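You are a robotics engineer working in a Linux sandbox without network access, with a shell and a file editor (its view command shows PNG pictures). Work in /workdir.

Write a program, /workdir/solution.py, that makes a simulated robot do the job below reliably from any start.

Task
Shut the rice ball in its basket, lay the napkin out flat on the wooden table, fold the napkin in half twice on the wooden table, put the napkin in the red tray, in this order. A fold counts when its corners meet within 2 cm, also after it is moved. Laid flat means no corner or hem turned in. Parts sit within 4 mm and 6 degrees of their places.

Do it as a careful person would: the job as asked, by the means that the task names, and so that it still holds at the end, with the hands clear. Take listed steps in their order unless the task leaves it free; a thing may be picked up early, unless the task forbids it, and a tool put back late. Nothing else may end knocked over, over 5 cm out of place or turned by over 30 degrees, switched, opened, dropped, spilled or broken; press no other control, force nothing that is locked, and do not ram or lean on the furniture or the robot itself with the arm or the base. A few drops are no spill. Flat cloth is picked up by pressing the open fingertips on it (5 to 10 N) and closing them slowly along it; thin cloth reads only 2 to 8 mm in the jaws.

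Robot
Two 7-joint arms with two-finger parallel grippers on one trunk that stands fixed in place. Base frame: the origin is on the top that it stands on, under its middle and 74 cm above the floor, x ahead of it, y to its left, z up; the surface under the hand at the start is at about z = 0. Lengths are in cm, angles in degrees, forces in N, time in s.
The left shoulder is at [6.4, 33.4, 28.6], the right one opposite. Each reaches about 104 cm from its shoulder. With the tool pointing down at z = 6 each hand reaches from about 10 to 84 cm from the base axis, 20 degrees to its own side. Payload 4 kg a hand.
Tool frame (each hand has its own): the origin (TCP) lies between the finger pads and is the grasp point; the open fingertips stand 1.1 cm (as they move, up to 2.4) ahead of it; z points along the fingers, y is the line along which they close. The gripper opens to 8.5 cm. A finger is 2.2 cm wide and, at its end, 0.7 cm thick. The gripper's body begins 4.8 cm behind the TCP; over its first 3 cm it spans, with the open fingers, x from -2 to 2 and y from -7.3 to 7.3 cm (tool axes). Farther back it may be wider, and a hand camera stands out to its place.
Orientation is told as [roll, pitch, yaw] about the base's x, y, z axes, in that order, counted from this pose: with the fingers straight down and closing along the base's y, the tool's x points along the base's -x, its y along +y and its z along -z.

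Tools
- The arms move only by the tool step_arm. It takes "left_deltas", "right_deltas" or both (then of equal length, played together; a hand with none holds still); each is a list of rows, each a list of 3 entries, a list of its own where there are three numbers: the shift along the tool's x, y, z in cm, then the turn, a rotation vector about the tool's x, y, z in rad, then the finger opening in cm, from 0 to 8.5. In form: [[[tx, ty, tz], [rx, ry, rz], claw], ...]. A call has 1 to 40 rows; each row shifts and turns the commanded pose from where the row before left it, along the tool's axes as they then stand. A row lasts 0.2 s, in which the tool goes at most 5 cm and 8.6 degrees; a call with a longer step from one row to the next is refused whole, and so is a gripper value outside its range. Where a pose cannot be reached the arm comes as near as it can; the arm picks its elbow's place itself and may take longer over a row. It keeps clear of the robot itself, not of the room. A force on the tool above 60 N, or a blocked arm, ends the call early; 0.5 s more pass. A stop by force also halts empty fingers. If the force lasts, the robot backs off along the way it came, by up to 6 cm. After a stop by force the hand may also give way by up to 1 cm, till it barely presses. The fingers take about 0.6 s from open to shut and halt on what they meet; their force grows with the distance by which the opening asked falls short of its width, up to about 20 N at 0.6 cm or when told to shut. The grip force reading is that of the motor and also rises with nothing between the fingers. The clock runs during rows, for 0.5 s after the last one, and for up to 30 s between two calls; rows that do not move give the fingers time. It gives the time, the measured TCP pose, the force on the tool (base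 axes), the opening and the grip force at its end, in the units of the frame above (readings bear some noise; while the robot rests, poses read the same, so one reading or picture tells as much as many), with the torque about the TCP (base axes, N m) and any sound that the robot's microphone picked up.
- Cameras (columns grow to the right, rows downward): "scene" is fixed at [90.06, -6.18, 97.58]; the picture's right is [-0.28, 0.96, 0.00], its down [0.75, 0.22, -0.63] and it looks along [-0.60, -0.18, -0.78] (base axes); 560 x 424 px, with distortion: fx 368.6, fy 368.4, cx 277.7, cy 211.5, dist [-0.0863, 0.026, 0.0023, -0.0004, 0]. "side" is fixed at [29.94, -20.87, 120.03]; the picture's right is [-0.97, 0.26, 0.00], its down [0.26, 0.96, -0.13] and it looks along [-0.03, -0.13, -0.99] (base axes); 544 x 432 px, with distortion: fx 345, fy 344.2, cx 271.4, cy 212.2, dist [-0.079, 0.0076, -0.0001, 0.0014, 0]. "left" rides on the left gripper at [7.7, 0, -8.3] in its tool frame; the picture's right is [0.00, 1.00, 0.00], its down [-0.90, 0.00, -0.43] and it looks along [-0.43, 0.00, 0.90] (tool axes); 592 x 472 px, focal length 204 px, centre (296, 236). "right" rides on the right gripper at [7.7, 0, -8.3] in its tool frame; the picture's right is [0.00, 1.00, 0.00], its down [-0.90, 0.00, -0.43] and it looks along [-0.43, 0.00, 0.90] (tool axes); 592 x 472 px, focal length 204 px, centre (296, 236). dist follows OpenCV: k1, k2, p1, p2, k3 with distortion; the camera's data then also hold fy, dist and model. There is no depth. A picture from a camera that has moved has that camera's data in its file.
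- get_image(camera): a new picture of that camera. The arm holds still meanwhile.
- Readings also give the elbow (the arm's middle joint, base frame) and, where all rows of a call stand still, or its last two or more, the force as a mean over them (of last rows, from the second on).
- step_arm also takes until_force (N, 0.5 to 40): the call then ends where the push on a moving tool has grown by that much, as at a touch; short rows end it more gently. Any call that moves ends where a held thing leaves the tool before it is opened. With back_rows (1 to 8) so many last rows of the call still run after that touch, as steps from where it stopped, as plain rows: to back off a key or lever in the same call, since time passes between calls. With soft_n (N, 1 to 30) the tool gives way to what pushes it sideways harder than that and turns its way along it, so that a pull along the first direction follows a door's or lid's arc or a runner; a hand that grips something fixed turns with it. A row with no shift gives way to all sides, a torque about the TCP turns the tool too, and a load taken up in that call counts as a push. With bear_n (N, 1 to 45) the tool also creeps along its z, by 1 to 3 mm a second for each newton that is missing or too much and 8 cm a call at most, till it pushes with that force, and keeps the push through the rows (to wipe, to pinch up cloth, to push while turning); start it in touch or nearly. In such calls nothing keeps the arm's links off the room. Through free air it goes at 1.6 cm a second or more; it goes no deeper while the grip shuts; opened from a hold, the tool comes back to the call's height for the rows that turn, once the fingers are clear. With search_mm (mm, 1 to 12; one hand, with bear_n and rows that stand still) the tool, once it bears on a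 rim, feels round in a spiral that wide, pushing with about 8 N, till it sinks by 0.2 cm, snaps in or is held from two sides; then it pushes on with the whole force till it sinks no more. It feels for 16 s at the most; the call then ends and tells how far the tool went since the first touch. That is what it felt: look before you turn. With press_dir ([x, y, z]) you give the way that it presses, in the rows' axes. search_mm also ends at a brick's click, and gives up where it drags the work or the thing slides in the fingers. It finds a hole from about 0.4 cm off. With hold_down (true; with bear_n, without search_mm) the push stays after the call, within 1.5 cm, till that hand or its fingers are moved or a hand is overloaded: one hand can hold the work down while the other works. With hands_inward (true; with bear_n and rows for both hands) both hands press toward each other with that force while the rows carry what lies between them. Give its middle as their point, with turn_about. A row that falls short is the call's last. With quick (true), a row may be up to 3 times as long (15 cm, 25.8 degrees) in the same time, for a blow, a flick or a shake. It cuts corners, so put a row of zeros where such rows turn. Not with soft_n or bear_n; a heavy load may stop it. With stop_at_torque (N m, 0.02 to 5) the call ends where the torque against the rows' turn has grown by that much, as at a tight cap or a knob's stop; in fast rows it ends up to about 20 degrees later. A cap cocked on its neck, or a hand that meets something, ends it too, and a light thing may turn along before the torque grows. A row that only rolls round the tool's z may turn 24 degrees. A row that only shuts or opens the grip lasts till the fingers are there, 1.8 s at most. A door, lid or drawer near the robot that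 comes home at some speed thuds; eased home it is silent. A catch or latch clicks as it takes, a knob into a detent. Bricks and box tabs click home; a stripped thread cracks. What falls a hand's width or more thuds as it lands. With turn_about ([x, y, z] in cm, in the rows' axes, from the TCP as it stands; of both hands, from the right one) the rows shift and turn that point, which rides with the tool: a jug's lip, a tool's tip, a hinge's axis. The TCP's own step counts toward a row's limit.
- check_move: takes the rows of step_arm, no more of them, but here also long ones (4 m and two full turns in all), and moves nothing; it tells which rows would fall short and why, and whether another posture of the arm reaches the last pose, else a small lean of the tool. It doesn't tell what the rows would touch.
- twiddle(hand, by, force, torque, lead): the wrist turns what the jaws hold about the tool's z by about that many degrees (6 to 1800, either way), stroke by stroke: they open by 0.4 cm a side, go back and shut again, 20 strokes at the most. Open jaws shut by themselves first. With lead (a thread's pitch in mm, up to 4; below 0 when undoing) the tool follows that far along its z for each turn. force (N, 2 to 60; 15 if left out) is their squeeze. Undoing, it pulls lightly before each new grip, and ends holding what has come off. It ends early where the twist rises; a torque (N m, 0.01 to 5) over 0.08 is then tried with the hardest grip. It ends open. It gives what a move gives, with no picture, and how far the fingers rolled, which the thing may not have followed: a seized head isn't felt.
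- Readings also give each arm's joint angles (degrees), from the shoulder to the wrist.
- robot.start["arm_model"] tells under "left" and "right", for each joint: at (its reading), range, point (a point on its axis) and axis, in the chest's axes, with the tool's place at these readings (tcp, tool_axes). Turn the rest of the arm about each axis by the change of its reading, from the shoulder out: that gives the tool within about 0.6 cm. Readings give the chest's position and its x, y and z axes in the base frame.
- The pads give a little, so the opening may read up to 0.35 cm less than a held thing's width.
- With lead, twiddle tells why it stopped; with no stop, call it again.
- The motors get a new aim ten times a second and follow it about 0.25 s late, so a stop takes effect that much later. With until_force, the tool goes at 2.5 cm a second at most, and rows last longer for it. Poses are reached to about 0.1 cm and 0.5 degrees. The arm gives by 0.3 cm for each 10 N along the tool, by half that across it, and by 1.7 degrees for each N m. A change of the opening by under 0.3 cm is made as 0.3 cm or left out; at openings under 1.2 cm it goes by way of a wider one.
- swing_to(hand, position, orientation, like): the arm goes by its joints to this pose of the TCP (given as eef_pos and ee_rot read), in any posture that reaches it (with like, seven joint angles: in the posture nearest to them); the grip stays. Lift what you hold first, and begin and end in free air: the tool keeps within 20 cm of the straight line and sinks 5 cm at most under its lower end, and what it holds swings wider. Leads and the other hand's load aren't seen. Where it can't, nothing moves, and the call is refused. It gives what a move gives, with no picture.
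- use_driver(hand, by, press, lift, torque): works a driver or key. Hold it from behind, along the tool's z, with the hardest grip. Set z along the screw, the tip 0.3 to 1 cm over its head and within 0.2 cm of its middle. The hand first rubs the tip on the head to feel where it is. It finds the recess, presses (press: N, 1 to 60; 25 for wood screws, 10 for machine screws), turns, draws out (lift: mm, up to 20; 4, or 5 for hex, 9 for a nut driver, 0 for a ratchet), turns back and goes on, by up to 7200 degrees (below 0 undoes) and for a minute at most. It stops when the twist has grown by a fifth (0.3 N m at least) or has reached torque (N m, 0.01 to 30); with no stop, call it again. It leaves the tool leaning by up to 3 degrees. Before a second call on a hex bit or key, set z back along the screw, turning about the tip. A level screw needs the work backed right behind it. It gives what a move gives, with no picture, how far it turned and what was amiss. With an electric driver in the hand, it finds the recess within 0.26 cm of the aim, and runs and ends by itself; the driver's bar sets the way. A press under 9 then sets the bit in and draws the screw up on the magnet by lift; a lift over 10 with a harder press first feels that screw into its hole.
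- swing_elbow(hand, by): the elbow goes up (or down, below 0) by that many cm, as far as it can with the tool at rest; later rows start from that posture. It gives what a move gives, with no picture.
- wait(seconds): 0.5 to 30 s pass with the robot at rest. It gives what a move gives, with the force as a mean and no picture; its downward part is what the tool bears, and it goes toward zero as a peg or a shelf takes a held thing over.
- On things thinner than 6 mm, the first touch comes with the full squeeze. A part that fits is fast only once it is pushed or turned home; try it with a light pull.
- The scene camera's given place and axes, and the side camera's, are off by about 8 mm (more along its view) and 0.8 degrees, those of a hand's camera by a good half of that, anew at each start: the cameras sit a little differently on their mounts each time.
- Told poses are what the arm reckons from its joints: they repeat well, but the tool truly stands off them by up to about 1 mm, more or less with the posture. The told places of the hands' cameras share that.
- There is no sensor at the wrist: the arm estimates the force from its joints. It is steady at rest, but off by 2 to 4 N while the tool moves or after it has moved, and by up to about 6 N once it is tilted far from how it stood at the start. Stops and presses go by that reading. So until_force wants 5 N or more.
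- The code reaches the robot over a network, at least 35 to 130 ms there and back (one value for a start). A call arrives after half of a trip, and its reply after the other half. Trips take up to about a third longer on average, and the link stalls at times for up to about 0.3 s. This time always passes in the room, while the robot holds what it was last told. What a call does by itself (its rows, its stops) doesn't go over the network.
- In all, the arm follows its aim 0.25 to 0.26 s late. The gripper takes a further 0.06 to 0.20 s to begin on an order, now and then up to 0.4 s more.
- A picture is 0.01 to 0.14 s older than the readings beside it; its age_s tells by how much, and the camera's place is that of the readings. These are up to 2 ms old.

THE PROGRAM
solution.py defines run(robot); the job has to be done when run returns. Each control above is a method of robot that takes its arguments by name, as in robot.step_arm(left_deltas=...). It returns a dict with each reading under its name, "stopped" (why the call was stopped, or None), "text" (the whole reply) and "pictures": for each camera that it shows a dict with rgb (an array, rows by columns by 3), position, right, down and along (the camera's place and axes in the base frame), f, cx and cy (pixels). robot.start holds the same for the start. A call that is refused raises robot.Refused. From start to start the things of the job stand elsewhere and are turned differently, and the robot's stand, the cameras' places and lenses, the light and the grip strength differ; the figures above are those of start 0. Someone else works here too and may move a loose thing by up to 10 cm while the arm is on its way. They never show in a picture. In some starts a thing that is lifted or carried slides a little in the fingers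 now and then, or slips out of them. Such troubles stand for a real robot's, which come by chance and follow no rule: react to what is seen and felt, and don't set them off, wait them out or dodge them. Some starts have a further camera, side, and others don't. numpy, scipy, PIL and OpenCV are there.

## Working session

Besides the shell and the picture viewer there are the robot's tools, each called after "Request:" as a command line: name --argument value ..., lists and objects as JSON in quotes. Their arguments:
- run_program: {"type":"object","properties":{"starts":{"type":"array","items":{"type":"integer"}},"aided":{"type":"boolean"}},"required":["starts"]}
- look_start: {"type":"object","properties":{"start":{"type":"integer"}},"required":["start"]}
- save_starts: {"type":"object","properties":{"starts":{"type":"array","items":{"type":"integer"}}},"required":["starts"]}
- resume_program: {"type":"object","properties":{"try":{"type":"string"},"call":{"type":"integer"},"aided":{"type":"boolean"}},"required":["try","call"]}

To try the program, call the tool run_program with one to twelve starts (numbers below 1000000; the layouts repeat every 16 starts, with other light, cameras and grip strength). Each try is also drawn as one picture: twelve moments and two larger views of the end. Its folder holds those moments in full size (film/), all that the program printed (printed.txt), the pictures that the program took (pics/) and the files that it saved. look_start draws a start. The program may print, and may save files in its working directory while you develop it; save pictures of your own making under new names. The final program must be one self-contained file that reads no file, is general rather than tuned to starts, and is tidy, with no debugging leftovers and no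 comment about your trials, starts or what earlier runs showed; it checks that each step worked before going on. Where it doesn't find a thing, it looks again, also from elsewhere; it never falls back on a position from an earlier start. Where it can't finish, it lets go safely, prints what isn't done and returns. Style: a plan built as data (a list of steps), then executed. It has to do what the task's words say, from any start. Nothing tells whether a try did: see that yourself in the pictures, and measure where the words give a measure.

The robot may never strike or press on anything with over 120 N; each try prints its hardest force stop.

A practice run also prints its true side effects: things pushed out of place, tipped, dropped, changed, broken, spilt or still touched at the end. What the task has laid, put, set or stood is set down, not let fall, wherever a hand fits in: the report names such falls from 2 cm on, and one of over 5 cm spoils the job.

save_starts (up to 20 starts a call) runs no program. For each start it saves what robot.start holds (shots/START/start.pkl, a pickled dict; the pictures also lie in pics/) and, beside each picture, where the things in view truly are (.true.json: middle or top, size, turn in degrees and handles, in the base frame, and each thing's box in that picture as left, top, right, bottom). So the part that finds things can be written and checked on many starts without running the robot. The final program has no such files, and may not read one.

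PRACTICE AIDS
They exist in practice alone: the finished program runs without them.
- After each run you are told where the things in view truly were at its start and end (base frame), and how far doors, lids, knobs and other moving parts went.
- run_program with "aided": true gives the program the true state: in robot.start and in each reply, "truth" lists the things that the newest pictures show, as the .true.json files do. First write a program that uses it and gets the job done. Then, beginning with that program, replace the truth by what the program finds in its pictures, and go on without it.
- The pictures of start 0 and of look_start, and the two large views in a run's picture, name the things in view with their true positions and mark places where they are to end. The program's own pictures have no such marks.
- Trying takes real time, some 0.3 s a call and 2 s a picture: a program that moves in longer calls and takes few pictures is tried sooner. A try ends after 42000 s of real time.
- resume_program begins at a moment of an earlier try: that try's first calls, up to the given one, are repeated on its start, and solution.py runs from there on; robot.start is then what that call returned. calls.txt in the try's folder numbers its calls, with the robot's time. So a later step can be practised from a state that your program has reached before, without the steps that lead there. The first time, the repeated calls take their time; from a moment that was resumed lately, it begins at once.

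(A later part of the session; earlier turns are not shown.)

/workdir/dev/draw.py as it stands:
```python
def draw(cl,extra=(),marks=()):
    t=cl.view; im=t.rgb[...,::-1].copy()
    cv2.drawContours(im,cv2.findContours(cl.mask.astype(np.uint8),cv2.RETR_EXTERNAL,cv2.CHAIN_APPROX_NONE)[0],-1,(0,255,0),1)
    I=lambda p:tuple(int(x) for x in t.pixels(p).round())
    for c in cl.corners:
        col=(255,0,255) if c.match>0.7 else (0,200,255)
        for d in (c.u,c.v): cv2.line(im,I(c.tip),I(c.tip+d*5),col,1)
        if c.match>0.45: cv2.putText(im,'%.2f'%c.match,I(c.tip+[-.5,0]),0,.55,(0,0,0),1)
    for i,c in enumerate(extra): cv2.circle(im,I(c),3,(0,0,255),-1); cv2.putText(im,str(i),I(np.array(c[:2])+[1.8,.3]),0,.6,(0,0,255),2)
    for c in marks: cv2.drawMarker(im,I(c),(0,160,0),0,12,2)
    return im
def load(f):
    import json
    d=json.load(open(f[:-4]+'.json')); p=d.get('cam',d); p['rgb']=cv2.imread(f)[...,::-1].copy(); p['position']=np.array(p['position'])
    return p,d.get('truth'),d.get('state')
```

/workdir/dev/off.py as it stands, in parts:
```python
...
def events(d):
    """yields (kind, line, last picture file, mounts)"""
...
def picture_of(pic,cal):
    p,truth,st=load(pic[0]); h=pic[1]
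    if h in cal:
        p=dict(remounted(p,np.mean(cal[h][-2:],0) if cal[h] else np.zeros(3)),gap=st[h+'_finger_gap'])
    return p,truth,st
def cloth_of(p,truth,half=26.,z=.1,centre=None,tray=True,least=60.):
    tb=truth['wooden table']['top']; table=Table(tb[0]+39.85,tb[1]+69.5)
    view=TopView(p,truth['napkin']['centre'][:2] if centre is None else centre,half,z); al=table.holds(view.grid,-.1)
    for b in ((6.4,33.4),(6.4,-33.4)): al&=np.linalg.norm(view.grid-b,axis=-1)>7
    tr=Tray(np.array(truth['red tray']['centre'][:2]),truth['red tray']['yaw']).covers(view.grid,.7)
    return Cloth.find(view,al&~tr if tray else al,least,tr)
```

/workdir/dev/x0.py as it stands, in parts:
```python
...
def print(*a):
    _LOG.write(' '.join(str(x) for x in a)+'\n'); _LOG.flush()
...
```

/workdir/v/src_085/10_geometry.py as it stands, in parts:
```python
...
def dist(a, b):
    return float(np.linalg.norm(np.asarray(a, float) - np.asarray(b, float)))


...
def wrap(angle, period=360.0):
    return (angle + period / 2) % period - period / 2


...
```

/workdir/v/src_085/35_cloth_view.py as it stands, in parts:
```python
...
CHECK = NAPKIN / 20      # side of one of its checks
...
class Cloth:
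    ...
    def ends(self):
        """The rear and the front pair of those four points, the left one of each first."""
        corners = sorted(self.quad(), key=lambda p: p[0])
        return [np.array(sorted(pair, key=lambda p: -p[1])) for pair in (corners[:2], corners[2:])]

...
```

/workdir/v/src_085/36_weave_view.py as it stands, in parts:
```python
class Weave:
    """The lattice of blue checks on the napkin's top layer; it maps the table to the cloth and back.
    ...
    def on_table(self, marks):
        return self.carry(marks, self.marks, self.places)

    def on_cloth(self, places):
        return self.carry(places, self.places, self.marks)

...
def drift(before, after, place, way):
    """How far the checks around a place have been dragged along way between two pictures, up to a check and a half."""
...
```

```bash
cd /workdir && cat dev/t47.py dev/t48.py | cut -c1-220
```

```text
import sys,re,glob,numpy as np
rows=[];flat=[]
for run in sys.argv[1:]:
  for f in sorted(glob.glob('runs/%s_*/log.txt'%run)):
    n=np.zeros(4,int); pos={}; lastc=None; layer=None; kind=None; zs=None; strip=None
    for l in open(f):
        if l.startswith('#') and ' step' in l:
            hs=re.findall(r' ([LR]) (\[[^\]]*\])',l); cur={h:np.array(eval(p)) for h,p in hs}
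        if l.startswith('   NAP pinched'):
            c=np.array(eval(l.split()[2]))
            for p in cur.values(): n+=np.linalg.norm(c[:,:2]-p[:2],axis=1)<3.5
        if l.startswith('   NAP v'): lastc=np.array(eval(l.split()[2]))
        if l.startswith('STEP lay_out True') or l.startswith('STEP choose_top_corner True'):
            d=lastc[:,:2]-lastc[:,:2].mean(0); layer=[int(np.argmax(d@s)) for s in ((-1,-1),(-1,1),(1,1),(1,-1))]; zs=lastc[:,2]; nn=n.copy(); first=True
        if l.startswith('   ST free') and layer and first:
            first=False; c=np.array([[float(x) for x in m] for m in re.findall(r'\((\S+) (\S+)\|(\S+)\)',l)]); sp=float(l.split()[2].split('/')[0])
            if sp>10: continue
            dev=[np.linalg.norm(c[i]-np.median(c,0)) for i in layer]
            rows.append((f[5:8]+f[14:17],sp,[(i,nn[i],zs[i],d) for i,d in zip(layer,dev)]))
for r in rows:
    if r[1]>1.8: print(r[0],'%.1f'%r[1],' | '.join('c%d n%d z%.1f %s%.1f'%(i,n,z,'*' if d>1.25 else ' ',d) for i,n,z,d in r[2]))
print(len(rows))
for k in range(4):
    for name,sel in (('virgin',lambda i,n:n==0),('even sq',lambda i,n:n>0 and i%2==0),('odd sq',lambda i,n:n>0 and i%2)):
        d=np.array([r[2][k][3] for r in rows if sel(*r[2][k][:2])]); z=np.array([r[2][k][2] for r in rows if sel(*r[2][k][:2])])
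        if len(d): print('layer',k+1,name,len(d),'dev %.2f'%d.mean(),'>1.25:',(d>1.25).sum(),'z %.2f'%z.mean())
import sys,re,glob,numpy as np
def st(l): return np.array([[float(x) for x in m] for m in re.findall(r'\((\S+) (\S+)\|(\S+)\)',l)])
R=[]
for run in sys.argv[1:]:
  for f in sorted(glob.glob('runs/%s_*/log.txt'%run)):
    r=None
    for l in open(f):
        if l.startswith('   NAP v'): lastc=np.array(eval(l.split()[2]))
        if l.startswith('STEP lay_out True') or l.startswith('STEP choose_top_corner True'):
            d=lastc[:,:2]-lastc[:,:2].mean(0); L=[int(np.argmax(d@s)) for s in ((-1,-1),(-1,1),(1,1),(1,-1))]; r=dict(n=f[6:8]+f[14:17],L=L,z=lastc[L,2])
        m=re.match(r'   ST (strip|slid|free)',l)
        if m and r is not None and m[1] not in r:
            r[m[1]]=st(l)[L]
            if m[1]=='strip': R.append(r)
f=lambda v:'(%.1f %.1f|%.1f)'%tuple(v)
if __name__=='__main__':
  for low,up,name in ((3,2,'front'),(0,1,'rear')):
    print(name); good=[]
    for r in sorted(R,key=lambda r:r['z'][low]):
        if 'free' not in r: continue
        s=r['strip']; c=r['free']; dev=c[low]-np.median(c,0); off=s[low]-s[up]
        if np.linalg.norm(dev)>1.25 or off[1]<-1.2: print(' ',r['n'],'c%d z%.1f (other z%.1f)'%(r['L'][low],r['z'][low],r['z'][up]),'strip',f(np.r_[off[:2],s[low,2]]),'slid',f(np.r_[(r['slid'][low]-r['slid'][up])[:2],r['
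        else: good.append(r['z'][low])
    print('  good z',' '.join('%.1f'%z for z in good))
```

```bash
cd /workdir && cat > dev/t52.py <<'E'
import io,contextlib
with contextlib.redirect_stdout(io.StringIO()): exec(open('dev/t47.py').read())
for par in (0,1):
    s=sorted(r[1] for r in rows if r[2][3][0]%2==par)
    print('top even' if par==0 else 'top odd',len(s),sum(x<2 for x in s),' '.join('%.1f'%x for x in s))
    for r in rows:
        if r[2][3][0]%2==par and r[1]>=2: print('   ',r[0],'%.1f'%r[1],' | '.join('z%.1f %s%.1f'%(z,'*' if d>1.25 else ' ',d) for i,n,z,d in r[2]))
E
python3 dev/t52.py 070 071 072 073 075 076 085
```

```text
top even 32 23 0.9 0.9 0.9 0.9 0.9 1.0 1.0 1.1 1.2 1.2 1.2 1.3 1.3 1.4 1.4 1.4 1.4 1.5 1.6 1.8 1.8 1.9 1.9 2.0 2.1 2.2 2.3 2.7 3.1 3.1 3.2 3.8
    072180 3.1 z0.4  1.2 | z0.8  0.6 | z0.1  0.7 | z1.8 *2.4
    075190 3.2 z1.5  0.5 | z0.1  0.7 | z0.1 *2.5 | z0.1  0.4
    075191 2.3 z1.7  0.8 | z0.5  1.1 | z0.1 *1.4 | z0.1  1.0
    075194 2.1 z0.1  0.5 | z0.8  0.3 | z0.5  0.5 | z1.5 *1.7
    076203 2.0 z0.7  0.8 | z1.0  0.3 | z0.1  0.7 | z1.2 *1.5
    085215 3.8 z1.5 *3.6 | z0.5  0.2 | z0.1  0.3 | z0.1  0.4
    085218 2.7 z0.1  0.9 | z0.1 *1.4 | z0.1  0.9 | z0.7 *1.3
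    085220 2.2 z0.1  0.7 | z1.0  0.5 | z0.1  0.4 | z0.9 *1.5
    085223 3.1 z0.8  0.5 | z0.8  0.8 | z0.7  0.6 | z0.3 *2.5
top odd 31 18 0.7 0.7 0.8 0.9 0.9 0.9 0.9 1.0 1.0 1.1 1.4 1.4 1.4 1.7 1.7 1.8 1.9 1.9 2.1 2.1 2.2 2.3 2.4 2.5 2.5 2.6 2.6 3.1 3.5 3.5 4.5
    071164 2.5 z1.4  0.2 | z0.1  0.6 | z0.3  0.2 | z0.1 *1.9
    072174 2.4 z0.1  0.6 | z1.2  0.3 | z0.1  0.9 | z0.1 *2.1
    072178 2.5 z0.1  0.1 | z1.6  0.4 | z0.9  0.9 | z0.8 *1.9
    072182 4.5 z2.0 *2.0 | z0.4 *2.1 | z0.6 *2.0 | z0.1 *2.4
    075188 2.1 z1.7  1.0 | z1.4  0.4 | z0.6  0.4 | z0.3  1.1
    076204 2.6 z0.6 *1.8 | z1.2  0.8 | z0.1  0.8 | z0.2 *1.3
    076204 2.1 z2.0  0.8 | z0.1  0.5 | z0.1 *1.5 | z1.1  0.9
    085216 3.5 z0.1  0.5 | z0.8  0.2 | z0.1  0.8 | z1.3 *2.9
    085216 2.3 z0.7  0.7 | z1.5  0.3 | z1.0  0.1 | z1.1 *1.9
    085216 3.5 z1.4  0.6 | z0.7  0.2 | z0.9  0.3 | z1.2 *3.3
    085219 2.2 z1.5  0.5 | z0.1  0.7 | z0.1 *1.4 | z0.2 *1.8
    085219 3.1 z0.4 *2.1 | z1.1  0.5 | z0.4  1.1 | z0.1  1.2
    085225 2.6 z0.1  0.3 | z0.1 *2.3 | z1.0  0.2 | z0.1  0.7
```

```bash
cd /workdir && cat dev/t51.py | cut -c1-260; cat dev/off.py | cut -c1-200; grep -h "MARK size\|ST free\|ST shoved\|GOAL" runs/085_start219/log.txt runs/085_start218/log.txt | cut -c1-150
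```

```text
exec(open('/workdir/dev/off.py').read())
R=[];tiles=[]
for run in sys.argv[1:]:
  for d in sorted(glob.glob('runs/%s_*'%run)):
    for l,pic,cal in events(d):
        if l.startswith('   FLAT?'): last=pic
        if l.startswith('   MARK corner (1,-1)'):
            p,truth,st=picture_of(last,cal); w0=Weave(cloth_of(p,truth)); tip=w0.on_table(w0.middle+(17.5,-17.5)); sin=w0.shortfall(tip)
            p,truth,st=picture_of(pic,cal); c=cloth_of(p,truth,12.,0.1,tip,least=12.); w=Weave(c)
            m=w.on_cloth(tip); m=m+wrap(w0.middle-m,2*CHECK); o=w.on_cloth(c.outline[np.linalg.norm(c.outline-tip,axis=1)<6])-m
            sout=-(o@unit((1,-1))).max()
            k=min(truth['napkin']['own_corners'],key=lambda k:dist(k[:2],tip))
            R.append((k[2],d[6:8]+d[-3:],sin,sout,l.split()[4],l.split()[6]))
for r in sorted(R): print('z%.1f %s in %.2f out %.2f hue %s steep %s'%r)
"""offline helpers: exec the built solution; iterate logged views"""
import re,glob,json,os,sys
os.chdir('/workdir')
import subprocess
_src=''.join(open(f).read() for f in sorted(glob.glob('src/*.py')))
_src='\n'.join(l for l in _src.split('\n') if not l.rstrip().endswith('#DEV'))
exec(_src); exec(open('dev/draw.py').read())
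def events(d):
    """yields (kind, line, last picture file, mounts)"""
    cal={'left':[],'right':[]}; pic=None
    for l in open(d+'/log.txt'):
        m=re.match(r'   CAL (\w+) (\[.*\])',l)
        if m: cal[m[1]].append(np.array(eval(m[2]))/10)
        m=re.match(r'#(\d+) pic (\w+)',l)
        if m: pic=(d+'/p%03d_%s.png'%(int(m[1]),m[2]),m[2])
        yield l,pic,cal
def picture_of(pic,cal):
    p,truth,st=load(pic[0]); h=pic[1]
    if h in cal:
        p=dict(remounted(p,np.mean(cal[h][-2:],0) if cal[h] else np.zeros(3)),gap=st[h+'_finger_gap'])
    return p,truth,st
def cloth_of(p,truth,half=26.,z=.1,centre=None,tray=True,least=60.):
    tb=truth['wooden table']['top']; table=Table(tb[0]+39.85,tb[1]+69.5)
    view=TopView(p,truth['napkin']['centre'][:2] if centre is None else centre,half,z); al=table.holds(view.grid,-.1)
    for b in ((6.4,33.4),(6.4,-33.4)): al&=np.linalg.norm(view.grid-b,axis=-1)>7
    tr=Tray(np.array(truth['red tray']['centre'][:2]),truth['red tray']['yaw']).covers(view.grid,.7)
    return Cloth.find(view,al&~tr if tray else al,least,tr)
   GOAL [1.1,2.5] [2.1,3.7]
   ST free 2.2/1.8 (-0.5 -0.1|0.1) (-0.7 -0.1|0.2) (0.4 1.3|0.3) (0.8 0.0|1.8) o0.25 t1.9
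   MARK size (-1,1) [17.6,18.0] peek [-0.0,-0.2]
   GOAL [1.1,2.7] [2.0,3.9]
   ST free 3.1/3.0 (-0.8 -1.8|0.3) (1.1 0.4|1.1) (0.2 1.1|1.1) (-0.2 -0.3|0.7) o0.26 t2.2
   MARK size (-1,1) [17.8,18.8] peek [0.6,-0.7]
   ST shoved 3.7/3.6 (-2.0 0.6|0.3) (0.8 -1.8|0.8) (0.8 -0.2|1.1) (-0.8 0.2|0.8) o0.26 t2.1
   MARK size (1,1) [18.5,18.1] peek [-0.3,-1.2]
   ST shoved 3.7/3.7 (-2.0 0.9|0.1) (0.6 -1.8|0.1) (0.9 -0.2|0.2) (-0.6 0.2|0.2) o0.26 t2.1
   MARK size (1,1) [17.3,17.7] peek [-0.2,-0.5]
   GOAL [0.6,2.4] [1.1,3.0]
   ST free 2.7/2.5 (-0.6 -1.0|1.0) (-0.6 -0.6|0.9) (0.9 1.0|0.1) (0.6 0.6|0.1) o0.26 t1.9
   MARK size (-1,1) [17.6,17.8] peek [0.1,-0.7]
   ST shoved 2.6/2.4 (-0.9 0.6|1.1) (-0.6 0.7|0.9) (1.0 -0.9|0.1) (0.6 -0.5|0.1) o0.26 t1.9
   MARK size (1,1) [17.8,17.6] peek [-0.8,-0.1]
   ST shoved 3.5/1.5 (-0.2 0.4|0.8) (0.1 0.6|0.4) (0.2 -0.9|-2.4) (-0.1 -0.5|-2.3) o0.25 t1.7
   MARK size (1,1) [17.4,18.6] peek [-0.5,-0.0]
```

```bash
cd /workdir && cat > dev/t53.py <<'E'
exec(open('/workdir/dev/off.py').read())
R=[]
for run in sys.argv[1:]:
  for d in sorted(glob.glob('runs/%s_*'%run)):
    want=False; pics=[]
    for l,pic,cal in events(d):
        if re.match(r'#\d+ pic',l): pics.append(pic)
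        if l.startswith('   FLAT?'): last=pic
        if l.startswith('   MARK shift'): strip=pic
        if l.startswith('   GOAL'): want=True; dp=pics[-2:]
        if l.startswith('   SQUARE') and want:
            want=False
            p,truth,st=picture_of(last,cal); phase=-Weave(cloth_of(p,truth)).middle
            p0,truth,st=picture_of(strip,cal); c0=cloth_of(p0,truth,25.,.2); rear=c0.ends()[0][0]; way=np.array([1.,0])
            p1=picture_of(dp[0],cal)[0]; place=rear+(7.5,-3.0)
            exp=rear+way*drift(p0,p1,place,way)
            p,truth,st=picture_of(pic,cal); c=cloth_of(p,truth,22.,.4); w=Weave(c)
            o=w.on_cloth(c.outline); low,high=np.percentile(o,[12,88],axis=0); signs=np.array([-1,1]); outer=np.where(signs>0,high,low)
            m=outer+wrap(phase-outer,2*CHECK); r=(o-m)*signs
            px=np.percentile(r[(r[:,1]>-5)&(r[:,1]<-1)&(r[:,0]>-4),0],80); py=np.percentile(r[(r[:,0]>-5)&(r[:,0]<-1)&(r[:,1]>-4),1],80)
            oc=np.array(truth['napkin']['own_corners']); sp=max(dist(a,b) for a in oc for b in oc); sp2=max(dist(a[:2],b[:2]) for a in oc for b in oc)
            e=w.on_table(m)-exp
            R.append((sp,sp2,d[6:8]+d[-3:],*(high-low),px,py,*e,np.linalg.norm(e)))
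for r in sorted(R): print('%.1f/%.1f %s size %.1f %.1f peek %.1f %.1f tip-exp %.1f %.1f |%.1f|'%r)
E
python3 dev/t53.py 076 085
```

```text
0.9/0.6 76196 size 17.7 18.0 peek 0.5 0.5 tip-exp 0.1 -0.6 |0.6|
0.9/0.9 85224 size 17.6 18.0 peek -0.0 0.9 tip-exp -1.1 -0.8 |1.4|
0.9/0.8 76202 size 17.6 18.0 peek 0.0 0.4 tip-exp -1.1 0.4 |1.1|
1.0/0.9 85220 size 17.6 18.1 peek 0.1 0.6 tip-exp -0.1 -0.3 |0.3|
1.1/1.1 85217 size 17.6 17.8 peek 0.2 0.2 tip-exp -0.3 0.2 |0.3|
1.1/0.8 85222 size 17.5 17.9 peek 0.1 0.8 tip-exp -0.6 -0.3 |0.7|
1.2/1.2 76206 size 17.7 18.1 peek 0.7 0.6 tip-exp 0.5 -0.1 |0.5|
1.3/1.3 76200 size 17.6 17.8 peek 0.1 0.7 tip-exp -0.2 -0.8 |0.9|
1.3/1.3 76197 size 17.7 18.0 peek 0.1 0.8 tip-exp -0.7 -1.1 |1.3|
1.4/1.2 85221 size 17.6 17.9 peek 0.2 0.5 tip-exp -0.5 0.3 |0.6|
1.4/1.4 76205 size 17.7 18.1 peek 1.0 0.6 tip-exp 0.8 -0.7 |1.1|
1.6/1.5 76199 size 17.7 17.9 peek -0.1 0.7 tip-exp -1.1 -0.4 |1.2|
1.8/1.6 76207 size 17.4 18.2 peek 0.8 0.6 tip-exp -0.1 -0.9 |0.9|
1.8/1.3 76201 size 17.9 18.0 peek 1.0 0.6 tip-exp 0.5 -0.4 |0.6|
2.0/1.3 76203 size 17.6 18.4 peek 0.2 0.7 tip-exp -2.4 -3.1 |3.9|
2.1/2.0 76204 size 17.5 17.8 peek 0.2 0.5 tip-exp -0.6 4.7 |4.7|
2.2/1.7 85220 size 17.8 18.1 peek 0.5 0.4 tip-exp -0.1 -0.3 |0.3|
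2.2/1.8 85219 size 17.6 18.1 peek 0.1 0.5 tip-exp -1.7 0.4 |1.8|
2.3/2.1 85216 size 17.5 18.1 peek 0.1 0.5 tip-exp -0.2 0.2 |0.3|
2.6/2.1 76204 size 18.2 18.2 peek 0.6 0.2 tip-exp -0.2 0.4 |0.4|
2.6/2.6 85225 size 17.7 18.1 peek 0.5 0.3 tip-exp 0.1 -0.3 |0.3|
2.7/2.5 85218 size 17.6 17.8 peek 0.1 1.5 tip-exp -1.7 -0.6 |1.8|
3.1/2.4 85223 size 17.8 18.4 peek 0.3 1.1 tip-exp -0.4 -1.0 |1.1|
3.1/3.0 85219 size 17.8 18.8 peek 1.1 0.7 tip-exp -0.5 -0.9 |1.0|
3.5/3.3 85216 size 17.7 17.9 peek 0.2 0.9 tip-exp -0.8 -0.9 |1.2|
3.5/3.2 85216 size 17.6 17.9 peek 0.1 0.7 tip-exp -1.1 -0.4 |1.1|
3.8/3.8 85215 size 17.6 18.0 peek 0.0 0.5 tip-exp -0.7 0.1 |0.7|
```

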